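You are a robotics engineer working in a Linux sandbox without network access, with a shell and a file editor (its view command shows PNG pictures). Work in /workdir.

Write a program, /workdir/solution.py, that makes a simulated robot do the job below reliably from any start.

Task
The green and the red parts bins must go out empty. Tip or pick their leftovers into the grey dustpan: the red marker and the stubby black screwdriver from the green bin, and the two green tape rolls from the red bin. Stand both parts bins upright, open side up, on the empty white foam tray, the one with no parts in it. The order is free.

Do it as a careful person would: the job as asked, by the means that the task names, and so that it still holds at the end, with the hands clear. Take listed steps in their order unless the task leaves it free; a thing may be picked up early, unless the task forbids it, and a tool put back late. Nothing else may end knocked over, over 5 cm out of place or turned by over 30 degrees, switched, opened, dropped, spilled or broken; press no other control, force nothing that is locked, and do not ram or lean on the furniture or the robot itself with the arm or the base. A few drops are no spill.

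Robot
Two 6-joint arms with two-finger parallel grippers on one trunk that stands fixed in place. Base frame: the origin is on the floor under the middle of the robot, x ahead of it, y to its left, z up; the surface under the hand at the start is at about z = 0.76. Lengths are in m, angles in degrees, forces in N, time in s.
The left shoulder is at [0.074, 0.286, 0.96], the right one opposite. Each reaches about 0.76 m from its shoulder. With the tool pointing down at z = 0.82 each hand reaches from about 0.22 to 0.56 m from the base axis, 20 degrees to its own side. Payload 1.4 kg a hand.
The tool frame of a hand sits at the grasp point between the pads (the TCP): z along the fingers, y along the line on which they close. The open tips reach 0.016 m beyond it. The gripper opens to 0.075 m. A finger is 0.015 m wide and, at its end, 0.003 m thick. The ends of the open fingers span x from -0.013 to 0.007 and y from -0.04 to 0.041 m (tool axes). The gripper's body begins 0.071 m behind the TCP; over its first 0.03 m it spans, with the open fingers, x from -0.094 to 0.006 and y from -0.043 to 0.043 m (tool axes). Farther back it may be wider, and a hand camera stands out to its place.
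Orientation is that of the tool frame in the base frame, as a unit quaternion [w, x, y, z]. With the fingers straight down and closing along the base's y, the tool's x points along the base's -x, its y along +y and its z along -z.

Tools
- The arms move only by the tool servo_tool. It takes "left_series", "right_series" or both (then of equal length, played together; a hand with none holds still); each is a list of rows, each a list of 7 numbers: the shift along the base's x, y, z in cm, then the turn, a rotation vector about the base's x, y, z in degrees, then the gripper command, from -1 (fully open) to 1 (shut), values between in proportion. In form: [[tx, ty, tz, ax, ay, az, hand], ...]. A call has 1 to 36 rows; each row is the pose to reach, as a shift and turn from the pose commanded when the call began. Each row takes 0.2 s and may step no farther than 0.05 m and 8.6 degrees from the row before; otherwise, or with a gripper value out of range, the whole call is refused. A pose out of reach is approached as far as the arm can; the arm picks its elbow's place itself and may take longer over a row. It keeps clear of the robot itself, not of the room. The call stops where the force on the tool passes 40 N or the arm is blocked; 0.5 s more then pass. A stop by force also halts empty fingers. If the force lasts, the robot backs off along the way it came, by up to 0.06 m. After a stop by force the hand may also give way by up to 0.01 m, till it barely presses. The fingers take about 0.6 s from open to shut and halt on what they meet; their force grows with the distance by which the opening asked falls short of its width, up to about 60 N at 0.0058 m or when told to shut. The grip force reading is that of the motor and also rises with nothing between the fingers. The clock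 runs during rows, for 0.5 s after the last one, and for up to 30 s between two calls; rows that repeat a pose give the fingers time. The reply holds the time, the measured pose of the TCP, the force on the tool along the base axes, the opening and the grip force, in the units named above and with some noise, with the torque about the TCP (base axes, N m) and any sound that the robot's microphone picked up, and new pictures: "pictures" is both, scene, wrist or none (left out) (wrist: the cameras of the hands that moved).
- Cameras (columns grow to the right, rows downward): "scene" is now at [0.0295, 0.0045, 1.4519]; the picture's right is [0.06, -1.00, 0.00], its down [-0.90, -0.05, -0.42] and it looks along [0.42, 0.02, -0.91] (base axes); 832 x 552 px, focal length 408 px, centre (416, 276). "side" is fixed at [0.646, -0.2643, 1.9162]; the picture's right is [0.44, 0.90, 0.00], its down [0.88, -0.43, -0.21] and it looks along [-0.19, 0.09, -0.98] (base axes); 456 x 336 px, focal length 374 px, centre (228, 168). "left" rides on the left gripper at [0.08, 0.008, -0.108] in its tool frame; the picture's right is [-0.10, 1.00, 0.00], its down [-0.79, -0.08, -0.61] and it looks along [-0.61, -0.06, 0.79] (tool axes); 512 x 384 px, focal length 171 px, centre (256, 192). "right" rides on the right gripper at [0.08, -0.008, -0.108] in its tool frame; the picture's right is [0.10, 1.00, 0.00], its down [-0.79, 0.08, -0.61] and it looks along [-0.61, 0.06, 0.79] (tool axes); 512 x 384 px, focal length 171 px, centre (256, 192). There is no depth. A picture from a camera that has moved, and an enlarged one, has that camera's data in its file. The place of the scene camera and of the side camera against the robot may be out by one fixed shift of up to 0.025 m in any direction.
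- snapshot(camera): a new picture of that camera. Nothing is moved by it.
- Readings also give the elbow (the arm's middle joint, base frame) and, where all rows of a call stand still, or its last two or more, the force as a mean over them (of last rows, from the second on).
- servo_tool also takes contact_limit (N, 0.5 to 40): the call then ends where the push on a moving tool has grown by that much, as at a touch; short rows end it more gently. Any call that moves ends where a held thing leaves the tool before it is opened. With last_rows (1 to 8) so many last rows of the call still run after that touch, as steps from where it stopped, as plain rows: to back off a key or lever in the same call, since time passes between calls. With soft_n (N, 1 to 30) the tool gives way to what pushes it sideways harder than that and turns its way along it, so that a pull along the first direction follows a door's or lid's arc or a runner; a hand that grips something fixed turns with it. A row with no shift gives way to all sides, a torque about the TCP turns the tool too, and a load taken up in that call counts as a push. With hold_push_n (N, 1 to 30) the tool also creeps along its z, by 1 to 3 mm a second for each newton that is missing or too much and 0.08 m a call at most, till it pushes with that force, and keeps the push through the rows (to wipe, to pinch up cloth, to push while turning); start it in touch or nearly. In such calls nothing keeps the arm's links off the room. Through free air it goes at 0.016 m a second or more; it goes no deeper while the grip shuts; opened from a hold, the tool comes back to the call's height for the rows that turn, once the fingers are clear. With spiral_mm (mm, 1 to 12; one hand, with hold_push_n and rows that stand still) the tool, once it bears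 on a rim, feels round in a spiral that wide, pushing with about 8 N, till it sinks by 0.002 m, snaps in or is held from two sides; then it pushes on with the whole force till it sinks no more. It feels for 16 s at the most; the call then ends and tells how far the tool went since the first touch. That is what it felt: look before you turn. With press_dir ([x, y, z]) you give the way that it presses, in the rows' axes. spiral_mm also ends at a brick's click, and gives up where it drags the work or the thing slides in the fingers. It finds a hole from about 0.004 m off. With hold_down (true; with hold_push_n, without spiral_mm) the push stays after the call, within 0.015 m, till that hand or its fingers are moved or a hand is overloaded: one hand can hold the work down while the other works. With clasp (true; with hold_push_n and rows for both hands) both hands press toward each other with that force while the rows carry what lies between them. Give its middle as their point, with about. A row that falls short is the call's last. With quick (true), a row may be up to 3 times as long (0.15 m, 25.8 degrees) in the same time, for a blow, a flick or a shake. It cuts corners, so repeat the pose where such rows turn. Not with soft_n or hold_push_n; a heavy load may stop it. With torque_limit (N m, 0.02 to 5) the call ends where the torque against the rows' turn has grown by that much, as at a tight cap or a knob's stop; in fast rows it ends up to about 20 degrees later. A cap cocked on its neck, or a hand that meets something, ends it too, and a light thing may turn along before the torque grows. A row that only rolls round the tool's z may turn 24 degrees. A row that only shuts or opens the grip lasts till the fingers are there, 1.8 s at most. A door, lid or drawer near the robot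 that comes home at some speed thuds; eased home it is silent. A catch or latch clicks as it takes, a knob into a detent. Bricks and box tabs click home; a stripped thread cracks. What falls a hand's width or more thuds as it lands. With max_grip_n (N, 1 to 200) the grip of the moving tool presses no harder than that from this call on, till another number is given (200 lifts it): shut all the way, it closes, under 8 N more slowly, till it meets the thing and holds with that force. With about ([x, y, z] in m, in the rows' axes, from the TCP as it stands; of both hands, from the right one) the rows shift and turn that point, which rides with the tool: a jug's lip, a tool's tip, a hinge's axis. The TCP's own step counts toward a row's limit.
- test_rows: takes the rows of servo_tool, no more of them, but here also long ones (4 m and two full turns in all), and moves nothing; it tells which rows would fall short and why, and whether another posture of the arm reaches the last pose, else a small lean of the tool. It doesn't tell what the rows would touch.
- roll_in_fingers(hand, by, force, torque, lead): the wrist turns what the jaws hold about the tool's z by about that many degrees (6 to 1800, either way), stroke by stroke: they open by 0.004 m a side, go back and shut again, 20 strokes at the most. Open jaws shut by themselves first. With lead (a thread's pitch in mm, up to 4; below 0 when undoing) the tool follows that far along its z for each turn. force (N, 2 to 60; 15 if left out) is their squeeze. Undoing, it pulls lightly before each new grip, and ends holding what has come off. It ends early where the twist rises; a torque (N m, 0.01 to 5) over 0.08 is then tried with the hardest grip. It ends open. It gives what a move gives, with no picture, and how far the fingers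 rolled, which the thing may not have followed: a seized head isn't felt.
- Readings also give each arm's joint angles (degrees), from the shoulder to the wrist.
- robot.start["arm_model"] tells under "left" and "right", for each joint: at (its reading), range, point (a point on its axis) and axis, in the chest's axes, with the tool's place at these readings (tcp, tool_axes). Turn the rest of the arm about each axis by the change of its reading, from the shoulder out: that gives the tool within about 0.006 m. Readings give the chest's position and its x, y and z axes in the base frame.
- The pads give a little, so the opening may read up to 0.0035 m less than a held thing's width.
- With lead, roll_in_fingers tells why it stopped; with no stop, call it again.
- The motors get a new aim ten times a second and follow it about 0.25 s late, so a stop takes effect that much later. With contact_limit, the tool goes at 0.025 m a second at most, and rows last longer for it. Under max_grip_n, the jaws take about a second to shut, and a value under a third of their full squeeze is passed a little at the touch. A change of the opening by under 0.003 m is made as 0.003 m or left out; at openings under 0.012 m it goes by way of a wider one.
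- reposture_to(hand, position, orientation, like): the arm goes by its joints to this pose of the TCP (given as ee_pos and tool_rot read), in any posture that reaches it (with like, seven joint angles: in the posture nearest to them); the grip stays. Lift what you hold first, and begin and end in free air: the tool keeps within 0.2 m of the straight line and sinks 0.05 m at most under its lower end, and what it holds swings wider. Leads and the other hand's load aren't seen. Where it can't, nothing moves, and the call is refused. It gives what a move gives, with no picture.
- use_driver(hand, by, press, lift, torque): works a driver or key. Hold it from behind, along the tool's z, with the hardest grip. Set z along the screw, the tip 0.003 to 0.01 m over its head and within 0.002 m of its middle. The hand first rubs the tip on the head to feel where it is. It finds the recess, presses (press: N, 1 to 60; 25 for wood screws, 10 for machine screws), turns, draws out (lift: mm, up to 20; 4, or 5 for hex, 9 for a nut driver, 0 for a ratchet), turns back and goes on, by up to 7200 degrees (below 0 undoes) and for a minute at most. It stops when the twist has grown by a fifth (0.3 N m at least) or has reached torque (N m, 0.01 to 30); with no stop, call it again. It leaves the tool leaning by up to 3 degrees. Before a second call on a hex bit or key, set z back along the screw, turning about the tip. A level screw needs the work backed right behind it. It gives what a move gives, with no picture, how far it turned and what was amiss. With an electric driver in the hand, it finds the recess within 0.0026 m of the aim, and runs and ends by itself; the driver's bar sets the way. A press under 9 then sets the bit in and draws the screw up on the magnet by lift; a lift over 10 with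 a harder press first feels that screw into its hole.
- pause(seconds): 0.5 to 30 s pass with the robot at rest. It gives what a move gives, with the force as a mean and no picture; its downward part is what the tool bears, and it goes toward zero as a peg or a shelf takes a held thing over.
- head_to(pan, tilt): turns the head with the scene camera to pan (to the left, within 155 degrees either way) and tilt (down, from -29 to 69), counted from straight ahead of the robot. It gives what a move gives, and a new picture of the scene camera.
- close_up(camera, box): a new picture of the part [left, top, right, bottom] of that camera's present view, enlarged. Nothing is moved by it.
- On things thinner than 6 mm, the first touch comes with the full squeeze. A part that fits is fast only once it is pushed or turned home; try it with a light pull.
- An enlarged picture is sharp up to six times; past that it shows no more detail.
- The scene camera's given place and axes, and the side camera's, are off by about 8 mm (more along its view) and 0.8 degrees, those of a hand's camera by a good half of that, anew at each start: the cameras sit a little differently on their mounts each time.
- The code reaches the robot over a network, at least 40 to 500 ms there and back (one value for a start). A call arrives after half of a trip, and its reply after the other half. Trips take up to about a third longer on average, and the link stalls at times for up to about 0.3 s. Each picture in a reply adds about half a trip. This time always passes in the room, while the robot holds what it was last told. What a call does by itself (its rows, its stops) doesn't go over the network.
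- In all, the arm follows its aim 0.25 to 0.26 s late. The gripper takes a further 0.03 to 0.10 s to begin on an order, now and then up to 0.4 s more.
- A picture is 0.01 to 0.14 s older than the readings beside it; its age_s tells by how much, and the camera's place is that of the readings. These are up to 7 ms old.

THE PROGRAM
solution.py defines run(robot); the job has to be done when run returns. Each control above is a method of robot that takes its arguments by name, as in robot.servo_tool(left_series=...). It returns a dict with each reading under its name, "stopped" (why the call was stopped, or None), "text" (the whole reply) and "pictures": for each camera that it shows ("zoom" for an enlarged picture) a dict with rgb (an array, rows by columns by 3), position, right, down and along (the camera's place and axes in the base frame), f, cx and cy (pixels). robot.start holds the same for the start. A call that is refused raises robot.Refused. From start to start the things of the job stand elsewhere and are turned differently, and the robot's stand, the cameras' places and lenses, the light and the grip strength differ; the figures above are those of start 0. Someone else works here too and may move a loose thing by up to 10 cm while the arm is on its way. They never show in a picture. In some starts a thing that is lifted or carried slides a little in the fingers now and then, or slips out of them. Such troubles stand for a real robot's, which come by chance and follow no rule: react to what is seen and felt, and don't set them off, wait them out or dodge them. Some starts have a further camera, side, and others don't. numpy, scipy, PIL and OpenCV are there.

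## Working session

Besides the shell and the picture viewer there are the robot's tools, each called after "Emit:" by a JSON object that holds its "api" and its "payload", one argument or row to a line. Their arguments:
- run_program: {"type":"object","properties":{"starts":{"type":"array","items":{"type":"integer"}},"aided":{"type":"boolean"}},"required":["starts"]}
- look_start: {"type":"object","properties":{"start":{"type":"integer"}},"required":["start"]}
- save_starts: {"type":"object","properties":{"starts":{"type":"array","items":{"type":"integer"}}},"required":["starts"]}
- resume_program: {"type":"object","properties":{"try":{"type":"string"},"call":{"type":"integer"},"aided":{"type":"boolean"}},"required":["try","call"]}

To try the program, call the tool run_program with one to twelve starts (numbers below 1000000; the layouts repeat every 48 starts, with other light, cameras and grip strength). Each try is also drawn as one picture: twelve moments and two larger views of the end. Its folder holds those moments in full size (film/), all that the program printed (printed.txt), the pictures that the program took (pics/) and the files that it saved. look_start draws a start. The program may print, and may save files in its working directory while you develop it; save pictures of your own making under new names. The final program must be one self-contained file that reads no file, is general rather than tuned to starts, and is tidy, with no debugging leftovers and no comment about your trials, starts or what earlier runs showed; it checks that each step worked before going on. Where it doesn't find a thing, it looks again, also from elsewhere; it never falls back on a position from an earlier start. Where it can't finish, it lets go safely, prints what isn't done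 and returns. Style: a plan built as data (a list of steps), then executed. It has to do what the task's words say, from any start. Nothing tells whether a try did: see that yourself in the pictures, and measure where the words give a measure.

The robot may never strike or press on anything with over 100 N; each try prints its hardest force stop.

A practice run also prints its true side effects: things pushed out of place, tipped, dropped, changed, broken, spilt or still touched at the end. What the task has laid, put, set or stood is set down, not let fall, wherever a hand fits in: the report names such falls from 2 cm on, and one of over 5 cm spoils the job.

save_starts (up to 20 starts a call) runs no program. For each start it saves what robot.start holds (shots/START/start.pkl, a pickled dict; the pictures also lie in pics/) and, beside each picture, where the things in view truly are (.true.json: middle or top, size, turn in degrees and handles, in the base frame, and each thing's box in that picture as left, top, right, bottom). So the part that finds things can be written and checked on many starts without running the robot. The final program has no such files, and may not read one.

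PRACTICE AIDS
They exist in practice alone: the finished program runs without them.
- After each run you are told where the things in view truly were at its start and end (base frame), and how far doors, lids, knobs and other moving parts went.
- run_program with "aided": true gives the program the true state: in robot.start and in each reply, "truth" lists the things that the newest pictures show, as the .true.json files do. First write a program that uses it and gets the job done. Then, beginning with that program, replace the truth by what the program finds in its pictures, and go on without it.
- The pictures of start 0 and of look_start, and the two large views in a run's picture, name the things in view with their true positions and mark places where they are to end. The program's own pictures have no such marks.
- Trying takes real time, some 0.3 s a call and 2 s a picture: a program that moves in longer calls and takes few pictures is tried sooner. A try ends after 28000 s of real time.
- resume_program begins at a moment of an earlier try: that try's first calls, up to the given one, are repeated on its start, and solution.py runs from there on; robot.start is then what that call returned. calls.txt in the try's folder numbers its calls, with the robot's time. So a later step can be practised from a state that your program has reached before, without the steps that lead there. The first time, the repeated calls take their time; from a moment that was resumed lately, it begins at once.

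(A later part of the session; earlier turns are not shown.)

View /workdir/runs/028_start33/film.png

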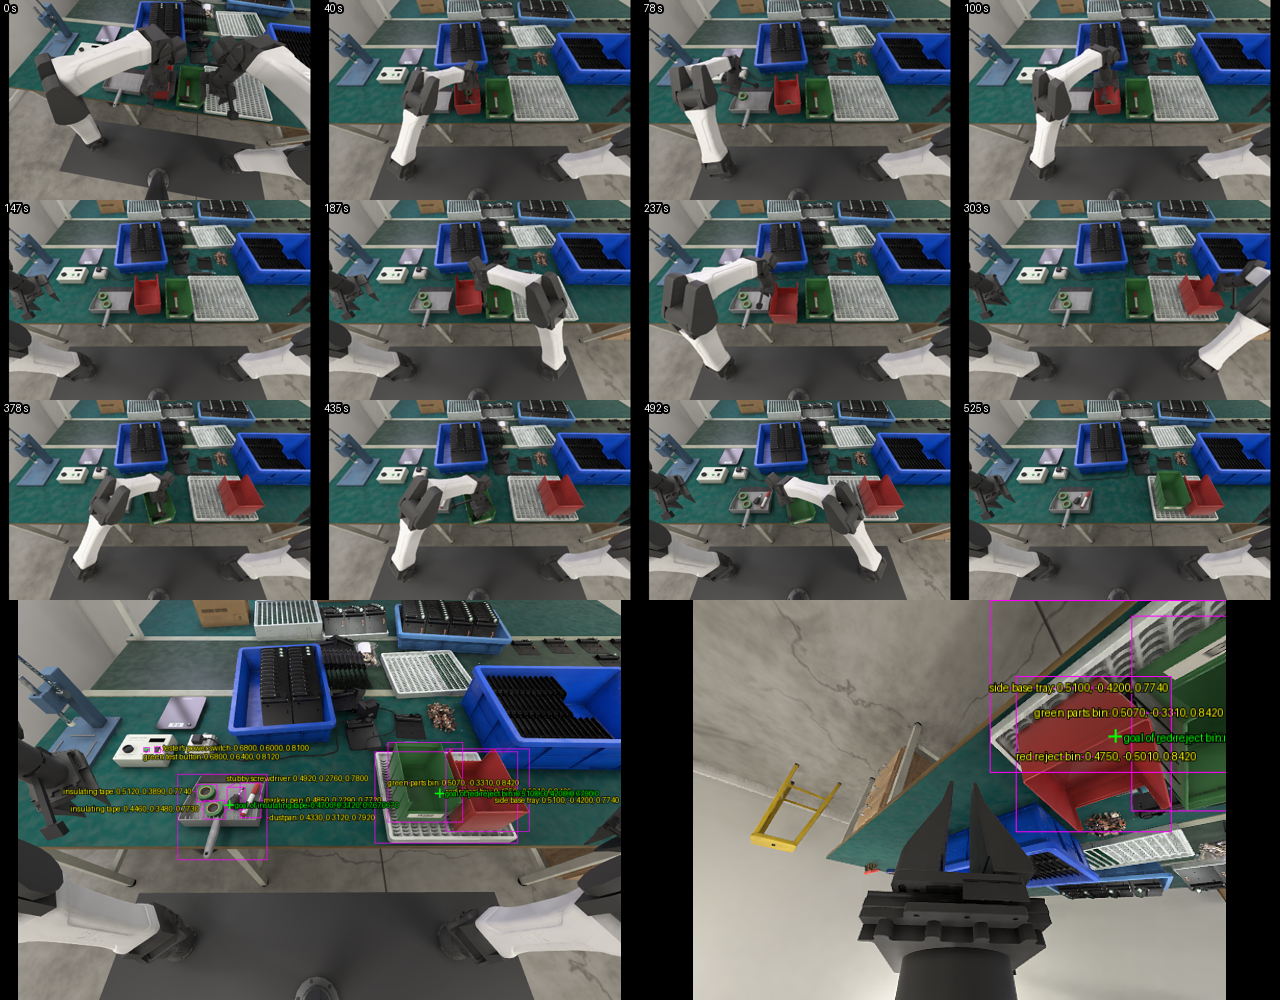

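```bash
cd /workdir; grep -h "wider" runs/028_*/dev.txt; grep -n "look\|watch\|hold\|carry\|Next\|Trouble" runs/028_start33/dev.txt | cut -c1-170 | sed -n 18,75p
```

```text
69:Trouble: the red bin has slid in the fingers
75:Next: the red bin onto the tray
76:   carry red bin 0.1 left [0.    0.073 0.095] 0.03 [0.11 0.08 0.  ] -1 tilt 18
77:  [99] look red 0.98/114 gre 0.00/28 dus 0.94/87 d [ 4.1 -1.2  2.6] [-0.1  0.6 -0.2]
79:  [104] look red 0.95/116 gre 0.00/27 dus 0.94/87 d [ 1.  -2.   0.4] [ 0.1  0.2 -0.1]
85:  [112] watch tra 0.98/193 red 0.87/115 gre 0.90/153 dus 0.00/16 d [ 2.9 -1.1  0. ] [-0. -0.  1.]
87:  [114] watch tra 0.99/188 red 0.90/154 gre 0.87/148 dus 0.00/2 d [-1.2 -1.3  0. ] [0.  0.  0.2]
91:Next: the red bin onto the tray
92:   carry red bin 1.7 right [ 0.    -0.073  0.103] 0.03 [-0.028 -0.09   0.02 ] 0 tilt 35
93:  [123] look tra 0.00/12 red 0.88/135 gre 0.95/88 dus 0.00/15 d [ 0.2  5.2 -2. ] [-0.2  0.1 -1.4]
95:  [128] look tra 0.00/8 red 0.87/107 gre 0.96/84 d [-2.  -3.2  0.9] [ 0.7 -0.6  0.4]
97:  [131] look tra 0.00/6 red 0.93/116 gre 0.90/88 d [-0.7  0.9 -0.8] [-0.1 -0.3 -0.2]
103:  [141] hold 0.91/83 d [ 3.7 -0.2  3.6] [0.6 0.6 0.3] w 0.0028
104:  [142] watch tra 0.00/2 red 0.95/108 gre 0.95/40 dus 1.00/48 d [ 10.8   0.4 -10. ] [-0.9 -0.9  1. ]
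105:  [144] hold 0.80/84 d [-0.7  0.2  3.2] [0.6 0.8 0.1] w 0.0028
106:  [145] watch tra 0.96/131 red 0.86/151 gre 0.83/125 d [ -6.3 -28.7  10.6] [-6.2  2.7 -1.3]
108:  [148] hold 0.82/83 d [-0.7  0.3  3.4] [0.6 0.7 0.2] w 0.0028
109:  [149] watch tra 0.92/137 red 0.88/169 gre 0.86/110 d [ 3.5 -4.2 -6.5] [-1.5 -0.7  0.3]
111:  [154] hold 0.80/84 d [-2.3  0.2  3.6] [0.6 0.5 0.2] w 0.0028
112:  [155] watch tra 0.94/136 red 0.88/169 gre 0.85/111 d [-1.1 -1.3 -0.7] [-0.  -0.1  0. ]
117:Next: the marker into the dustpan
118:   carry green bin 0.1 right [0.    0.073 0.095] 0.03 [0.11 0.01 0.  ] -165 tilt 18
119:  [166] look tra 0.96/55 red 0.96/39 gre 0.95/97 dus 1.00/50 d [ 5.1 -6.5 -3.4] [-1.3 -0.7  0.5]
121:  [171] look tra 0.90/54 red 1.00/38 gre 0.86/100 dus 1.00/53 d [-0.2  0.1 -0.5] [-0.1 -0.2 -0. ]
126:  [177] watch tra 0.00/27 gre 0.85/170 d [3.2 2.3 0. ] [-0.  -0.   0.1]
128:  [182] watch tra 0.00/15 red 0.00/3 gre 0.79/162 dus 0.00/19 d [-2.5  0.6  0. ] [0.  0.  0.1]
132:Next: the marker into the dustpan
133:  [191] look tra 1.00/71 gre 0.99/98 dus 0.95/110 d [-4.1 -6.2  3.4] [-0.5 -0.1 -0.4]
138:  [197] look gre 0.97/59 d [-0.   0.1  0.6] [ 0.4 -0.6 -0.1]
144:  [205] look tra 0.00/12 red 0.00/17 gre 0.99/97 dus 0.87/118 d [2.5 9.6 0.3] [1.  0.6 0.8]
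145:  [207] look red 0.00/10 gre 0.99/92 dus 0.94/147 d [-0.6  1.   0.8] [-0.1 -0.5  0.3]
150:Next: the screwdriver into the dustpan
151:  [216] look tra 0.00/1 gre 0.94/154 d [ 3.4  2.9 -0.9] [1.  1.4 0.3]
156:  [222] look gre 0.91/150 d [0.5 1.8 2.1] [-0.6  0.2 -0. ]
163:  [230] look tra 0.00/11 red 0.00/23 gre 0.99/94 dus 0.87/138 d [-1.   4.9 -2.9] [ 1.6 -1.8  0.5]
164:  [232] look red 0.00/15 gre 0.98/92 dus 0.88/166 d [-0.   0.4  0.5] [0.2 0.3 0. ]
169:Next: the green bin onto the tray
170:   carry green bin 0.7 right [ 0.    -0.073  0.095] 0.03 [0.    0.086 0.02 ] 180 tilt 25
171:  [242] look tra 0.97/34 gre 0.99/95 dus 0.96/120 d [-0.8 -4.4 -3. ] [ 2.  -0.5  1.8]
173:  [245] look tra 0.00/16 gre 0.98/91 dus 0.96/120 d [ 1.6 -0.2 -0.1] [-0.   0.5 -0.1]
178:  [255] hold 0.88/87 d [7.8 0.5 3.3] [-0.2  0.9 -0.1] w 0.0028
179:  [256] watch tra 0.95/53 red 0.81/137 gre 0.00/20 dus 0.00/20 d [-0.7  1.4 -0.1] [-0.  -0.  -0.1]
180:  [258] hold 0.83/91 d [7.3 0.3 8.6] [ 0.4  1.3 -0.2] w 0.0028
181:  [259] watch tra 1.00/111 gre 0.90/60 d [  9.6 -15.8  -0.9] [-2.4 -1.5  0.5]
183:  [262] hold 0.81/90 d [7.6 0.2 9.7] [ 0.   1.6 -0.1] w 0.0028
184:  [263] watch tra 0.98/116 red 0.00/6 gre 0.96/75 d [-2.1 -1.7  1.3] [ 0.5 -1.8  0.6]
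```

Emit:
{"api": "run_program", "payload": {
  "starts": [130,131,132,133,134,170,171,172,173,174,175,176]
}}

```text
start 130: the program ran to its end; ended at 427 s after 197 calls; force stops 0; side effects: none; picture: runs/029_start130/film.png
truly, at the start (base frame, m): stubby screwdriver middle [0.438, -0.161, 0.78], turned -81.0 degrees; dustpan middle [0.432, 0.262, 0.792], turned 0.0 degrees; marker pen middle [0.522, -0.147, 0.773], turned 9.0 degrees; insulating tape middle [0.532, 0.042, 0.773], turned 88.0 degrees; insulating tape middle [0.432, 0.044, 0.773], turned 88.0 degrees; green parts bin middle [0.502, -0.15, 0.822], turned -81.0 degrees; side base tray top [0.51, -0.47, 0.78], turned -90.0 degrees; red reject bin middle [0.482, 0.043, 0.822], turned 88.0 degrees; side base tray middle [0.51, -0.47, 0.774], turned -90.0 degrees
truly, at the end (base frame, m): stubby screwdriver middle [0.496, 0.237, 0.78], turned -2.0 degrees; dustpan middle [0.432, 0.262, 0.792], turned 0.0 degrees; marker pen middle [0.485, 0.187, 0.773], turned -14.0 degrees; insulating tape middle [0.51, 0.34, 0.774], turned -180.0 degrees; insulating tape middle [0.446, 0.298, 0.773], turned 90.0 degrees; green parts bin middle [0.485, -0.386, 0.842], turned -90.0 degrees; side base tray top [0.51, -0.47, 0.779], turned -90.0 degrees; red reject bin middle [0.474, -0.548, 0.842], turned 91.0 degrees; side base tray middle [0.51, -0.47, 0.774], turned -90.0 degrees; tester's power switch middle [0.68, 0.55, 0.81], turned to -12.0 degrees (shut -12.0, open 12.0); green test button middle [0.68, 0.59, 0.812], slid to -0.0 (shut 0.0, open 0.003)
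truly, parts that move: tester's power switch turns from -12 (shut) to 12 (open) degrees: -12 at the start, -12 to -12 on the way, -12 at the end; green test button slides from 0 (shut) to 3 (open) mm: -0 at the start, -0 to -0 on the way, -0 at the end; bench scale tare button slides from 0 (shut) to 2 (open) mm: -0 at the start, -0 to -0 on the way, -0 at the end; screwdriver bit turns from 0 (shut) to 360 (open) degrees: -0 at the start, -0 to -0 on the way, -0 at the end; screwdriver trigger turns from 0 (shut) to 5 (open) degrees: -0 at the start, -0 to -0 on the way, -0 at the end
[197] All done.
[197] END pics 57 cpu 27

start 131: the program ran to its end; ended at 380 s after 189 calls; force stops 0; side effects: none; picture: runs/029_start131/film.png
truly, at the start (base frame, m): stubby screwdriver middle [0.479, -0.116, 0.78], turned 93.0 degrees; dustpan middle [0.432, 0.312, 0.792], turned 0.0 degrees; marker pen middle [0.394, -0.121, 0.773], turned -177.0 degrees; insulating tape middle [0.501, 0.067, 0.773], turned 83.0 degrees; insulating tape middle [0.401, 0.079, 0.773], turned 83.0 degrees; green parts bin middle [0.414, -0.12, 0.822], turned 93.0 degrees; side base tray top [0.51, -0.42, 0.78], turned -90.0 degrees; red reject bin middle [0.451, 0.073, 0.822], turned 83.0 degrees; side base tray middle [0.51, -0.42, 0.774], turned -90.0 degrees
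truly, at the end (base frame, m): stubby screwdriver middle [0.47, 0.276, 0.78], turned -1.0 degrees; dustpan middle [0.432, 0.312, 0.792], turned 0.0 degrees; marker pen middle [0.479, 0.238, 0.773], turned -178.0 degrees; insulating tape middle [0.508, 0.387, 0.774], turned -179.0 degrees; insulating tape middle [0.445, 0.349, 0.773], turned 90.0 degrees; green parts bin middle [0.504, -0.322, 0.842], turned 90.0 degrees; side base tray top [0.51, -0.42, 0.779], turned -90.0 degrees; red reject bin middle [0.502, -0.504, 0.842], turned 91.0 degrees; side base tray middle [0.51, -0.42, 0.774], turned -90.0 degrees; tester's power switch middle [0.68, 0.6, 0.81], turned to -12.0 degrees (shut -12.0, open 12.0); green test button middle [0.68, 0.64, 0.812], slid to -0.0 (shut 0.0, open 0.003)
truly, parts that move: tester's power switch turns from -12 (shut) to 12 (open) degrees: -12 at the start, -12 to -12 on the way, -12 at the end; green test button slides from 0 (shut) to 3 (open) mm: -0 at the start, -0 to -0 on the way, -0 at the end; bench scale tare button slides from 0 (shut) to 2 (open) mm: -0 at the start, -0 to -0 on the way, -0 at the end; screwdriver bit turns from 0 (shut) to 360 (open) degrees: -0 at the start, -0 to -0 on the way, -0 at the end; screwdriver trigger turns from 0 (shut) to 5 (open) degrees: -0 at the start, -0 to -0 on the way, -0 at the end
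[189] All done.
[189] END pics 52 cpu 25

start 132: the program ran to its end; ended at 525 s after 232 calls; force stops 0; side effects: none; picture: runs/029_start132/film.png
truly, at the start (base frame, m): stubby screwdriver middle [0.369, -0.054, 0.78], turned -95.0 degrees; dustpan middle [0.433, 0.362, 0.792], turned 0.0 degrees; marker pen middle [0.454, -0.062, 0.773], turned -5.0 degrees; insulating tape middle [0.556, 0.133, 0.773], turned 94.0 degrees; insulating tape middle [0.456, 0.127, 0.773], turned 94.0 degrees; green parts bin middle [0.434, -0.06, 0.822], turned -95.0 degrees; side base tray top [0.51, -0.37, 0.78], turned -90.0 degrees; red reject bin middle [0.506, 0.13, 0.822], turned 94.0 degrees; side base tray middle [0.51, -0.37, 0.774], turned -90.0 degrees
truly, at the end (base frame, m): stubby screwdriver middle [0.469, 0.327, 0.78], turned 2.0 degrees; dustpan middle [0.433, 0.362, 0.792], turned 0.0 degrees; marker pen middle [0.492, 0.29, 0.773], turned -1.0 degrees; insulating tape middle [0.506, 0.441, 0.774], turned -179.0 degrees; insulating tape middle [0.443, 0.393, 0.773], turned 95.0 degrees; green parts bin middle [0.483, -0.285, 0.842], turned -90.0 degrees; side base tray top [0.51, -0.37, 0.779], turned -90.0 degrees; red reject bin middle [0.476, -0.458, 0.842], turned 88.0 degrees; side base tray middle [0.51, -0.37, 0.774], turned -90.0 degrees
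truly, parts that move: tester's power switch turns from -12 (shut) to 12 (open) degrees: -12 at the start, -12 to -12 on the way, -12 at the end; green test button slides from 0 (shut) to 3 (open) mm: -0 at the start, -0 to -0 on the way, -0 at the end; bench scale tare button slides from 0 (shut) to 2 (open) mm: -0 at the start, -0 to -0 on the way, -0 at the end; screwdriver bit turns from 0 (shut) to 360 (open) degrees: -0 at the start, -0 to -0 on the way, -0 at the end; screwdriver trigger turns from 0 (shut) to 5 (open) degrees: -0 at the start, -0 to -0 on the way, -0 at the end
[232] All done.
[232] END pics 60 cpu 31

start 133: the program ran to its end; ended at 489 s after 219 calls; force stops 0; side effects: none; picture: runs/029_start133/film.png
truly, at the start (base frame, m): stubby screwdriver middle [0.395, -0.07, 0.78], turned -90.0 degrees; dustpan middle [0.433, 0.362, 0.792], turned 0.0 degrees; marker pen middle [0.48, -0.07, 0.773], turned 0.0 degrees; insulating tape middle [0.422, 0.118, 0.773], turned -85.0 degrees; insulating tape middle [0.522, 0.126, 0.773], turned -85.0 degrees; green parts bin middle [0.46, -0.07, 0.822], turned -90.0 degrees; side base tray top [0.51, -0.37, 0.78], turned -90.0 degrees; red reject bin middle [0.472, 0.122, 0.822], turned -85.0 degrees; side base tray middle [0.51, -0.37, 0.774], turned -90.0 degrees
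truly, at the end (base frame, m): stubby screwdriver middle [0.467, 0.338, 0.78], turned 1.0 degrees; dustpan middle [0.432, 0.362, 0.792], turned 0.0 degrees; marker pen middle [0.49, 0.291, 0.773], turned -1.0 degrees; insulating tape middle [0.508, 0.437, 0.774], turned 2.0 degrees; insulating tape middle [0.452, 0.4, 0.773], turned -7.0 degrees; green parts bin middle [0.488, -0.283, 0.842], turned -89.0 degrees; side base tray top [0.51, -0.37, 0.779], turned -90.0 degrees; red reject bin middle [0.47, -0.447, 0.842], turned -91.0 degrees; side base tray middle [0.51, -0.37, 0.774], turned -90.0 degrees
truly, parts that move: tester's power switch turns from -12 (shut) to 12 (open) degrees: -12 at the start, -12 to -12 on the way, -12 at the end; green test button slides from 0 (shut) to 3 (open) mm: -0 at the start, -0 to -0 on the way, -0 at the end; bench scale tare button slides from 0 (shut) to 2 (open) mm: -0 at the start, -0 to -0 on the way, -0 at the end; screwdriver bit turns from 0 (shut) to 360 (open) degrees: -0 at the start, -0 to -0 on the way, -0 at the end; screwdriver trigger turns from 0 (shut) to 5 (open) degrees: -0 at the start, -0 to -0 on the way, -0 at the end
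[36] Trouble: the fingers missed the tape
[219] All done.
[219] END pics 63 cpu 31

start 134: the program ran to its end; ended at 490 s after 209 calls; force stops 0; side effects: none; picture: runs/029_start134/film.png
truly, at the start (base frame, m): stubby screwdriver middle [0.538, -0.162, 0.78], turned 86.0 degrees; dustpan middle [0.432, 0.262, 0.792], turned 0.0 degrees; marker pen middle [0.453, -0.157, 0.773], turned 176.0 degrees; insulating tape middle [0.484, 0.044, 0.773], turned -94.0 degrees; insulating tape middle [0.584, 0.036, 0.773], turned -94.0 degrees; green parts bin middle [0.473, -0.158, 0.822], turned 86.0 degrees; side base tray top [0.51, -0.47, 0.78], turned -90.0 degrees; red reject bin middle [0.534, 0.04, 0.822], turned -94.0 degrees
truly, at the end (base frame, m): stubby screwdriver middle [0.497, 0.222, 0.78], turned -17.0 degrees; dustpan middle [0.432, 0.262, 0.792], turned 0.0 degrees; marker pen middle [0.478, 0.188, 0.772], turned 165.0 degrees; insulating tape middle [0.509, 0.338, 0.774], turned 2.0 degrees; insulating tape middle [0.457, 0.292, 0.773], turned -91.0 degrees; green parts bin middle [0.513, -0.388, 0.842], turned 90.0 degrees; side base tray top [0.51, -0.47, 0.779], turned -90.0 degrees; red reject bin middle [0.475, -0.554, 0.842], turned -90.0 degrees; side base tray middle [0.51, -0.47, 0.774], turned -90.0 degrees; tester's power switch middle [0.68, 0.55, 0.81], turned to -12.0 degrees (shut -12.0, open 12.0); green test button middle [0.68, 0.59, 0.812], slid to -0.0 (shut 0.0, open 0.003)
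truly, parts that move: tester's power switch turns from -12 (shut) to 12 (open) degrees: -12 at the start, -12 to -12 on the way, -12 at the end; green test button slides from 0 (shut) to 3 (open) mm: -0 at the start, -0 to -0 on the way, -0 at the end; bench scale tare button slides from 0 (shut) to 2 (open) mm: -0 at the start, -0 to -0 on the way, -0 at the end; screwdriver bit turns from 0 (shut) to 360 (open) degrees: -0 at the start, -0 to -0 on the way, -0 at the end; screwdriver trigger turns from 0 (shut) to 5 (open) degrees: -0 at the start, -0 to -0 on the way, -0 at the end
[209] All done.
[209] END pics 59 cpu 31

start 170: the program ran to its end; ended at 423 s after 191 calls; force stops 0; side effects: none; picture: runs/029_start170/film.png
truly, at the start (base frame, m): stubby screwdriver middle [0.395, -0.12, 0.78], turned -90.0 degrees; dustpan middle [0.432, 0.312, 0.792], turned 0.0 degrees; marker pen middle [0.48, -0.12, 0.773], turned 0.0 degrees; insulating tape middle [0.574, 0.087, 0.773], turned 87.0 degrees; insulating tape middle [0.474, 0.093, 0.773], turned 87.0 degrees; green parts bin middle [0.46, -0.12, 0.822], turned -90.0 degrees; side base tray top [0.51, -0.42, 0.78], turned -90.0 degrees; red reject bin middle [0.524, 0.09, 0.822], turned 87.0 degrees; side base tray middle [0.51, -0.42, 0.774], turned -90.0 degrees
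truly, at the end (base frame, m): stubby screwdriver middle [0.492, 0.279, 0.78], turned -17.0 degrees; dustpan middle [0.432, 0.312, 0.792], turned 0.0 degrees; marker pen middle [0.485, 0.236, 0.773], turned -15.0 degrees; insulating tape middle [0.509, 0.39, 0.774], turned -179.0 degrees; insulating tape middle [0.446, 0.348, 0.773], turned 90.0 degrees; green parts bin middle [0.504, -0.331, 0.842], turned -91.0 degrees; side base tray top [0.51, -0.42, 0.779], turned -90.0 degrees; red reject bin middle [0.474, -0.502, 0.842], turned 91.0 degrees; side base tray middle [0.51, -0.42, 0.774], turned -90.0 degrees; tester's power switch middle [0.68, 0.6, 0.81], turned to -12.0 degrees (shut -12.0, open 12.0); green test button middle [0.68, 0.64, 0.812], slid to -0.0 (shut 0.0, open 0.003)
truly, parts that move: tester's power switch turns from -12 (shut) to 12 (open) degrees: -12 at the start, -12 to -12 on the way, -12 at the end; green test button slides from 0 (shut) to 3 (open) mm: -0 at the start, -0 to -0 on the way, -0 at the end; bench scale tare button slides from 0 (shut) to 2 (open) mm: -0 at the start, -0 to -0 on the way, -0 at the end; screwdriver bit turns from 0 (shut) to 360 (open) degrees: -0 at the start, -0 to -0 on the way, -0 at the end; screwdriver trigger turns from 0 (shut) to 5 (open) degrees: -0 at the start, -0 to -0 on the way, -0 at the end
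[191] All done.
[191] END pics 54 cpu 26

start 171: the program ran to its end; ended at 395 s after 198 calls; force stops 0; side effects: none; picture: runs/029_start171/film.png
truly, at the start (base frame, m): stubby screwdriver middle [0.345, -0.12, 0.78], turned -90.0 degrees; dustpan middle [0.382, 0.312, 0.792], turned 0.0 degrees; marker pen middle [0.43, -0.12, 0.773], turned 0.0 degrees; insulating tape middle [0.498, 0.085, 0.773], turned 104.0 degrees; insulating tape middle [0.4, 0.061, 0.773], turned 104.0 degrees; green parts bin middle [0.41, -0.12, 0.822], turned -90.0 degrees; side base tray top [0.46, -0.42, 0.78], turned -90.0 degrees; red reject bin middle [0.449, 0.073, 0.822], turned 104.0 degrees; side base tray middle [0.46, -0.42, 0.774], turned -90.0 degrees; screwdriver trigger middle [0.68, -0.365, 0.797], turned to -0.0 degrees (shut 0.0, open 5.0); electric screwdriver middle [0.68, -0.357, 0.776], turned -90.0 degrees
truly, at the end (base frame, m): stubby screwdriver middle [0.448, 0.288, 0.78], turned -16.0 degrees; dustpan middle [0.383, 0.312, 0.792], turned 0.0 degrees; marker pen middle [0.435, 0.244, 0.773], turned 0.0 degrees; insulating tape middle [0.459, 0.384, 0.774], turned -177.0 degrees; insulating tape middle [0.396, 0.343, 0.773], turned 89.0 degrees; green parts bin middle [0.417, -0.337, 0.842], turned -89.0 degrees; side base tray top [0.46, -0.42, 0.779], turned -90.0 degrees; red reject bin middle [0.419, -0.509, 0.842], turned 92.0 degrees; side base tray middle [0.46, -0.42, 0.774], turned -90.0 degrees; tester's power switch middle [0.63, 0.6, 0.81], turned to -12.0 degrees (shut -12.0, open 12.0); green test button middle [0.63, 0.64, 0.812], slid to -0.0 (shut 0.0, open 0.003); power supply plug middle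 [0.68, 0.452, 0.805], turned -90.0 degrees; speaker tester middle [0.65, 0.66, 0.79], turned -90.0 degrees; finished base middle [0.643, -0.693, 0.833], turned 179.0 degrees
truly, parts that move: screwdriver trigger turns from 0 (shut) to 5 (open) degrees: -0 at the start, -0 to -0 on the way, -0 at the end; tester's power switch turns from -12 (shut) to 12 (open) degrees: -12 at the start, -12 to -12 on the way, -12 at the end; green test button slides from 0 (shut) to 3 (open) mm: -0 at the start, -0 to -0 on the way, -0 at the end; bench scale tare button slides from 0 (shut) to 2 (open) mm: -0 at the start, -0 to -0 on the way, -0 at the end; screwdriver bit turns from 0 (shut) to 360 (open) degrees: -0 at the start, -0 to -0 on the way, -0 at the end
[198] All done.
[198] END pics 54 cpu 26

start 172: the program ran to its end; ended at 364 s after 188 calls; force stops 0; side effects: none; picture: runs/029_start172/film.png
truly, at the start (base frame, m): stubby screwdriver middle [0.345, -0.07, 0.78], turned -90.0 degrees; dustpan middle [0.383, 0.362, 0.792], turned 0.0 degrees; marker pen middle [0.43, -0.07, 0.773], turned 0.0 degrees; insulating tape middle [0.489, 0.111, 0.773], turned 76.0 degrees; insulating tape middle [0.393, 0.135, 0.773], turned 76.0 degrees; green parts bin middle [0.41, -0.07, 0.822], turned -90.0 degrees; side base tray top [0.46, -0.37, 0.78], turned -90.0 degrees; red reject bin middle [0.441, 0.123, 0.822], turned 76.0 degrees; side base tray middle [0.46, -0.37, 0.774], turned -90.0 degrees
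truly, at the end (base frame, m): stubby screwdriver middle [0.446, 0.334, 0.78], turned 0.0 degrees; dustpan middle [0.383, 0.362, 0.792], turned 0.0 degrees; marker pen middle [0.435, 0.283, 0.773], turned -14.0 degrees; insulating tape middle [0.458, 0.434, 0.774], turned -179.0 degrees; insulating tape middle [0.396, 0.392, 0.773], turned 90.0 degrees; green parts bin middle [0.429, -0.288, 0.842], turned -88.0 degrees; side base tray top [0.46, -0.37, 0.779], turned -90.0 degrees; red reject bin middle [0.421, -0.458, 0.842], turned 91.0 degrees; side base tray middle [0.46, -0.37, 0.774], turned -90.0 degrees; tester's power switch middle [0.63, 0.65, 0.81], turned to -12.0 degrees (shut -12.0, open 12.0); power supply plug middle [0.68, 0.502, 0.805], turned -90.0 degrees; green test button middle [0.63, 0.69, 0.812], slid to -0.0 (shut 0.0, open 0.003); finished base middle [0.643, -0.643, 0.833], turned 179.0 degrees; finished base middle [0.644, -0.665, 0.833], turned 179.0 degrees
truly, parts that move: tester's power switch turns from -12 (shut) to 12 (open) degrees: -12 at the start, -12 to -12 on the way, -12 at the end; green test button slides from 0 (shut) to 3 (open) mm: -0 at the start, -0 to -0 on the way, -0 at the end; bench scale tare button slides from 0 (shut) to 2 (open) mm: -0 at the start, -0 to -0 on the way, -0 at the end; screwdriver bit turns from 0 (shut) to 360 (open) degrees: -0 at the start, -0 to -0 on the way, -0 at the end; screwdriver trigger turns from 0 (shut) to 5 (open) degrees: -0 at the start, -0 to -0 on the way, -0 at the end
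[188] All done.
[188] END pics 53 cpu 24

start 173: the program ran to its end; ended at 392 s after 207 calls; force stops 0; side effects: none; picture: runs/029_start173/film.png
truly, at the start (base frame, m): stubby screwdriver middle [0.423, -0.169, 0.78], turned 82.0 degrees; dustpan middle [0.382, 0.262, 0.792], turned 0.0 degrees; marker pen middle [0.339, -0.157, 0.773], turned 172.0 degrees; insulating tape middle [0.497, 0.035, 0.773], turned 90.0 degrees; insulating tape middle [0.397, 0.035, 0.773], turned 90.0 degrees; green parts bin middle [0.359, -0.16, 0.822], turned 82.0 degrees; side base tray top [0.46, -0.47, 0.78], turned -90.0 degrees; red reject bin middle [0.447, 0.035, 0.822], turned 90.0 degrees; side base tray middle [0.46, -0.47, 0.774], turned -90.0 degrees; power supply plug middle [0.68, 0.402, 0.805], turned -90.0 degrees
truly, at the end (base frame, m): stubby screwdriver middle [0.409, 0.223, 0.78], turned -5.0 degrees; dustpan middle [0.382, 0.262, 0.792], turned 0.0 degrees; marker pen middle [0.428, 0.183, 0.772], turned 180.0 degrees; insulating tape middle [0.456, 0.337, 0.774], turned -171.0 degrees; insulating tape middle [0.399, 0.289, 0.773], turned 90.0 degrees; green parts bin middle [0.457, -0.379, 0.842], turned 90.0 degrees; side base tray top [0.46, -0.47, 0.779], turned -90.0 degrees; red reject bin middle [0.448, -0.55, 0.842], turned 91.0 degrees; side base tray middle [0.46, -0.47, 0.774], turned -90.0 degrees; tester's power switch middle [0.63, 0.55, 0.81], turned to -12.0 degrees (shut -12.0, open 12.0); green test button middle [0.63, 0.59, 0.812], slid to -0.0 (shut 0.0, open 0.003); power supply plug middle [0.68, 0.402, 0.805], turned -90.0 degrees; speaker tester middle [0.65, 0.61, 0.79], turned -90.0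 degrees
truly, parts that move: tester's power switch turns from -12 (shut) to 12 (open) degrees: -12 at the start, -12 to -12 on the way, -12 at the end; green test button slides from 0 (shut) to 3 (open) mm: -0 at the start, -0 to -0 on the way, -0 at the end; bench scale tare button slides from 0 (shut) to 2 (open) mm: -0 at the start, -0 to -0 on the way, -0 at the end; screwdriver bit turns from 0 (shut) to 360 (open) degrees: -0 at the start, -0 to -0 on the way, -0 at the end; screwdriver trigger turns from 0 (shut) to 5 (open) degrees: -0 at the start, -0 to -0 on the way, -0 at the end
[207] All done.
[207] END pics 54 cpu 27

start 174: the program ran to its end; ended at 395 s after 195 calls; force stops 0; side effects: none; picture: runs/029_start174/film.png
truly, at the start (base frame, m): stubby screwdriver middle [0.355, -0.114, 0.78], turned -96.0 degrees; dustpan middle [0.432, 0.312, 0.792], turned 0.0 degrees; marker pen middle [0.44, -0.123, 0.773], turned -6.0 degrees; insulating tape middle [0.41, 0.07, 0.773], turned -90.0 degrees; insulating tape middle [0.51, 0.07, 0.773], turned -90.0 degrees; green parts bin middle [0.42, -0.121, 0.822], turned -96.0 degrees; side base tray top [0.51, -0.42, 0.78], turned -90.0 degrees; red reject bin middle [0.46, 0.07, 0.822], turned -90.0 degrees; side base tray middle [0.51, -0.42, 0.774], turned -90.0 degrees
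truly, at the end (base frame, m): stubby screwdriver middle [0.47, 0.284, 0.78], turned 1.0 degrees; dustpan middle [0.432, 0.312, 0.792], turned 0.0 degrees; marker pen middle [0.486, 0.241, 0.773], turned 2.0 degrees; insulating tape middle [0.509, 0.389, 0.774], turned -179.0 degrees; insulating tape middle [0.453, 0.342, 0.773], turned -91.0 degrees; green parts bin middle [0.483, -0.338, 0.842], turned -90.0 degrees; side base tray top [0.51, -0.42, 0.779], turned -90.0 degrees; red reject bin middle [0.476, -0.507, 0.842], turned -90.0 degrees; side base tray middle [0.51, -0.42, 0.774], turned -90.0 degrees; tester's power switch middle [0.68, 0.6, 0.81], turned to -12.0 degrees (shut -12.0, open 12.0); green test button middle [0.68, 0.64, 0.812], slid to -0.0 (shut 0.0, open 0.003)
truly, parts that move: tester's power switch turns from -12 (shut) to 12 (open) degrees: -12 at the start, -12 to -12 on the way, -12 at the end; green test button slides from 0 (shut) to 3 (open) mm: -0 at the start, -0 to -0 on the way, -0 at the end; screwdriver bit turns from 0 (shut) to 360 (open) degrees: -0 at the start, -0 to -0 on the way, -0 at the end; screwdriver trigger turns from 0 (shut) to 5 (open) degrees: -0 at the start, -0 to -0 on the way, -0 at the end
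[195] All done.
[195] END pics 53 cpu 27

start 175: the program ran to its end; ended at 530 s after 241 calls; force stops 0; side effects: none; picture: runs/029_start175/film.png
truly, at the start (base frame, m): stubby screwdriver middle [0.484, -0.12, 0.78], turned -93.0 degrees; dustpan middle [0.482, 0.312, 0.792], turned 0.0 degrees; marker pen middle [0.569, -0.124, 0.773], turned -3.0 degrees; insulating tape middle [0.518, 0.067, 0.773], turned -89.0 degrees; insulating tape middle [0.618, 0.069, 0.773], turned -89.0 degrees; green parts bin middle [0.549, -0.123, 0.822], turned -93.0 degrees; side base tray top [0.56, -0.42, 0.78], turned -90.0 degrees; red reject bin middle [0.568, 0.068, 0.822], turned -89.0 degrees; side base tray middle [0.56, -0.42, 0.774], turned -90.0 degrees
truly, at the end (base frame, m): stubby screwdriver middle [0.514, 0.271, 0.78], turned -1.0 degrees; dustpan middle [0.483, 0.312, 0.792], turned 0.0 degrees; marker pen middle [0.535, 0.225, 0.772], turned 1.0 degrees; insulating tape middle [0.555, 0.388, 0.774], turned 3.0 degrees; insulating tape middle [0.506, 0.343, 0.773], turned -90.0 degrees; green parts bin middle [0.558, -0.333, 0.842], turned -90.0 degrees; side base tray top [0.56, -0.42, 0.779], turned -90.0 degrees; red reject bin middle [0.54, -0.51, 0.842], turned -90.0 degrees; side base tray middle [0.56, -0.42, 0.774], turned -90.0 degrees
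truly, parts that move: tester's power switch turns from -12 (shut) to 12 (open) degrees: -12 at the start, -12 to -12 on the way, -12 at the end; bench scale tare button slides from 0 (shut) to 2 (open) mm: -0 at the start, -0 to -0 on the way, -0 at the end; green test button slides from 0 (shut) to 3 (open) mm: -0 at the start, -0 to -0 on the way, -0 at the end; screwdriver trigger turns from 0 (shut) to 5 (open) degrees: -0 at the start, -0 to -0 on the way, -0 at the end; screwdriver bit turns from 0 (shut) to 360 (open) degrees: -0 at the start, -0 to -0 on the way, -0 at the end
[241] All done.
[241] END pics 63 cpu 31

start 176: the program ran to its end; ended at 511 s after 261 calls; force stops 0; side effects: none; picture: runs/029_start176/film.png
truly, at the start (base frame, m): stubby screwdriver middle [0.445, -0.07, 0.78], turned -90.0 degrees; dustpan middle [0.483, 0.362, 0.792], turned 0.0 degrees; marker pen middle [0.53, -0.07, 0.773], turned 0.0 degrees; insulating tape middle [0.523, 0.105, 0.773], turned -88.0 degrees; insulating tape middle [0.623, 0.109, 0.773], turned -88.0 degrees; green parts bin middle [0.51, -0.07, 0.822], turned -90.0 degrees; side base tray top [0.56, -0.37, 0.78], turned -90.0 degrees; red reject bin middle [0.573, 0.107, 0.822], turned -88.0 degrees; side base tray middle [0.56, -0.37, 0.774], turned -90.0 degrees
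truly, at the end (base frame, m): stubby screwdriver middle [0.527, 0.331, 0.78], turned -17.0 degrees; dustpan middle [0.483, 0.362, 0.792], turned 0.0 degrees; marker pen middle [0.538, 0.289, 0.773], turned -14.0 degrees; insulating tape middle [0.559, 0.428, 0.774], turned 6.0 degrees; insulating tape middle [0.506, 0.398, 0.773], turned -84.0 degrees; green parts bin middle [0.555, -0.283, 0.842], turned -90.0 degrees; side base tray top [0.56, -0.37, 0.779], turned -90.0 degrees; red reject bin middle [0.53, -0.459, 0.842], turned -90.0 degrees
truly, parts that move: tester's power switch turns from -12 (shut) to 12 (open) degrees: -12 at the start, -12 to -12 on the way, -12 at the end; green test button slides from 0 (shut) to 3 (open) mm: -0 at the start, -0 to -0 on the way, -0 at the end; bench scale tare button slides from 0 (shut) to 2 (open) mm: -0 at the start, -0 to -0 on the way, -0 at the end; screwdriver bit turns from 0 (shut) to 360 (open) degrees: -0 at the start, -0 to -0 on the way, -0 at the end; screwdriver trigger turns from 0 (shut) to 5 (open) degrees: -0 at the start, -0 to -0 on the way, -0 at the end
[216] Trouble: the green bin has slid in the fingers
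[261] All done.
[261] END pics 67 cpu 32
```

```bash
cd /workdir; grep "wider" runs/029_*/dev.txt; grep -h "!!" runs/02[89]_*/dev.txt | cut -c1-220 | head -20
```

```text
runs/029_start175/dev.txt:   wider 200 [60, 78, 200, 201, 201, 168]
  [81] !! [] stopped in row 9 (left hand): the held thing left the tool; the commanded pose is now the measured one
  [103] !! ["right hand out of reach, approached as far as the arm can: row 1 (row 1: the arm can't take that pose from this posture; short by 0.0 m and 6.0 degrees)"] None
  [78] !! ["right hand out of reach, approached as far as the arm can: row 1 (row 1: the arm can't take that pose from this posture; short by 0.0 m and 3.0 degrees)"] None
  [193] !! ["right hand out of reach, approached as far as the arm can: row 1 (row 1: the arm can't take that pose from this posture; short by 0.0 m and 3.0 degrees)"] None
  [96] !! ["right hand out of reach, approached as far as the arm can: row 1 (row 1: the arm can't take that pose from this posture; short by 0.0 m and 4.0 degrees)"] None
  [183] !! ["right hand out of reach, approached as far as the arm can: row 1 (row 1: the arm can't take that pose from this posture; short by 0.0 m and 3.0 degrees)"] None
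```

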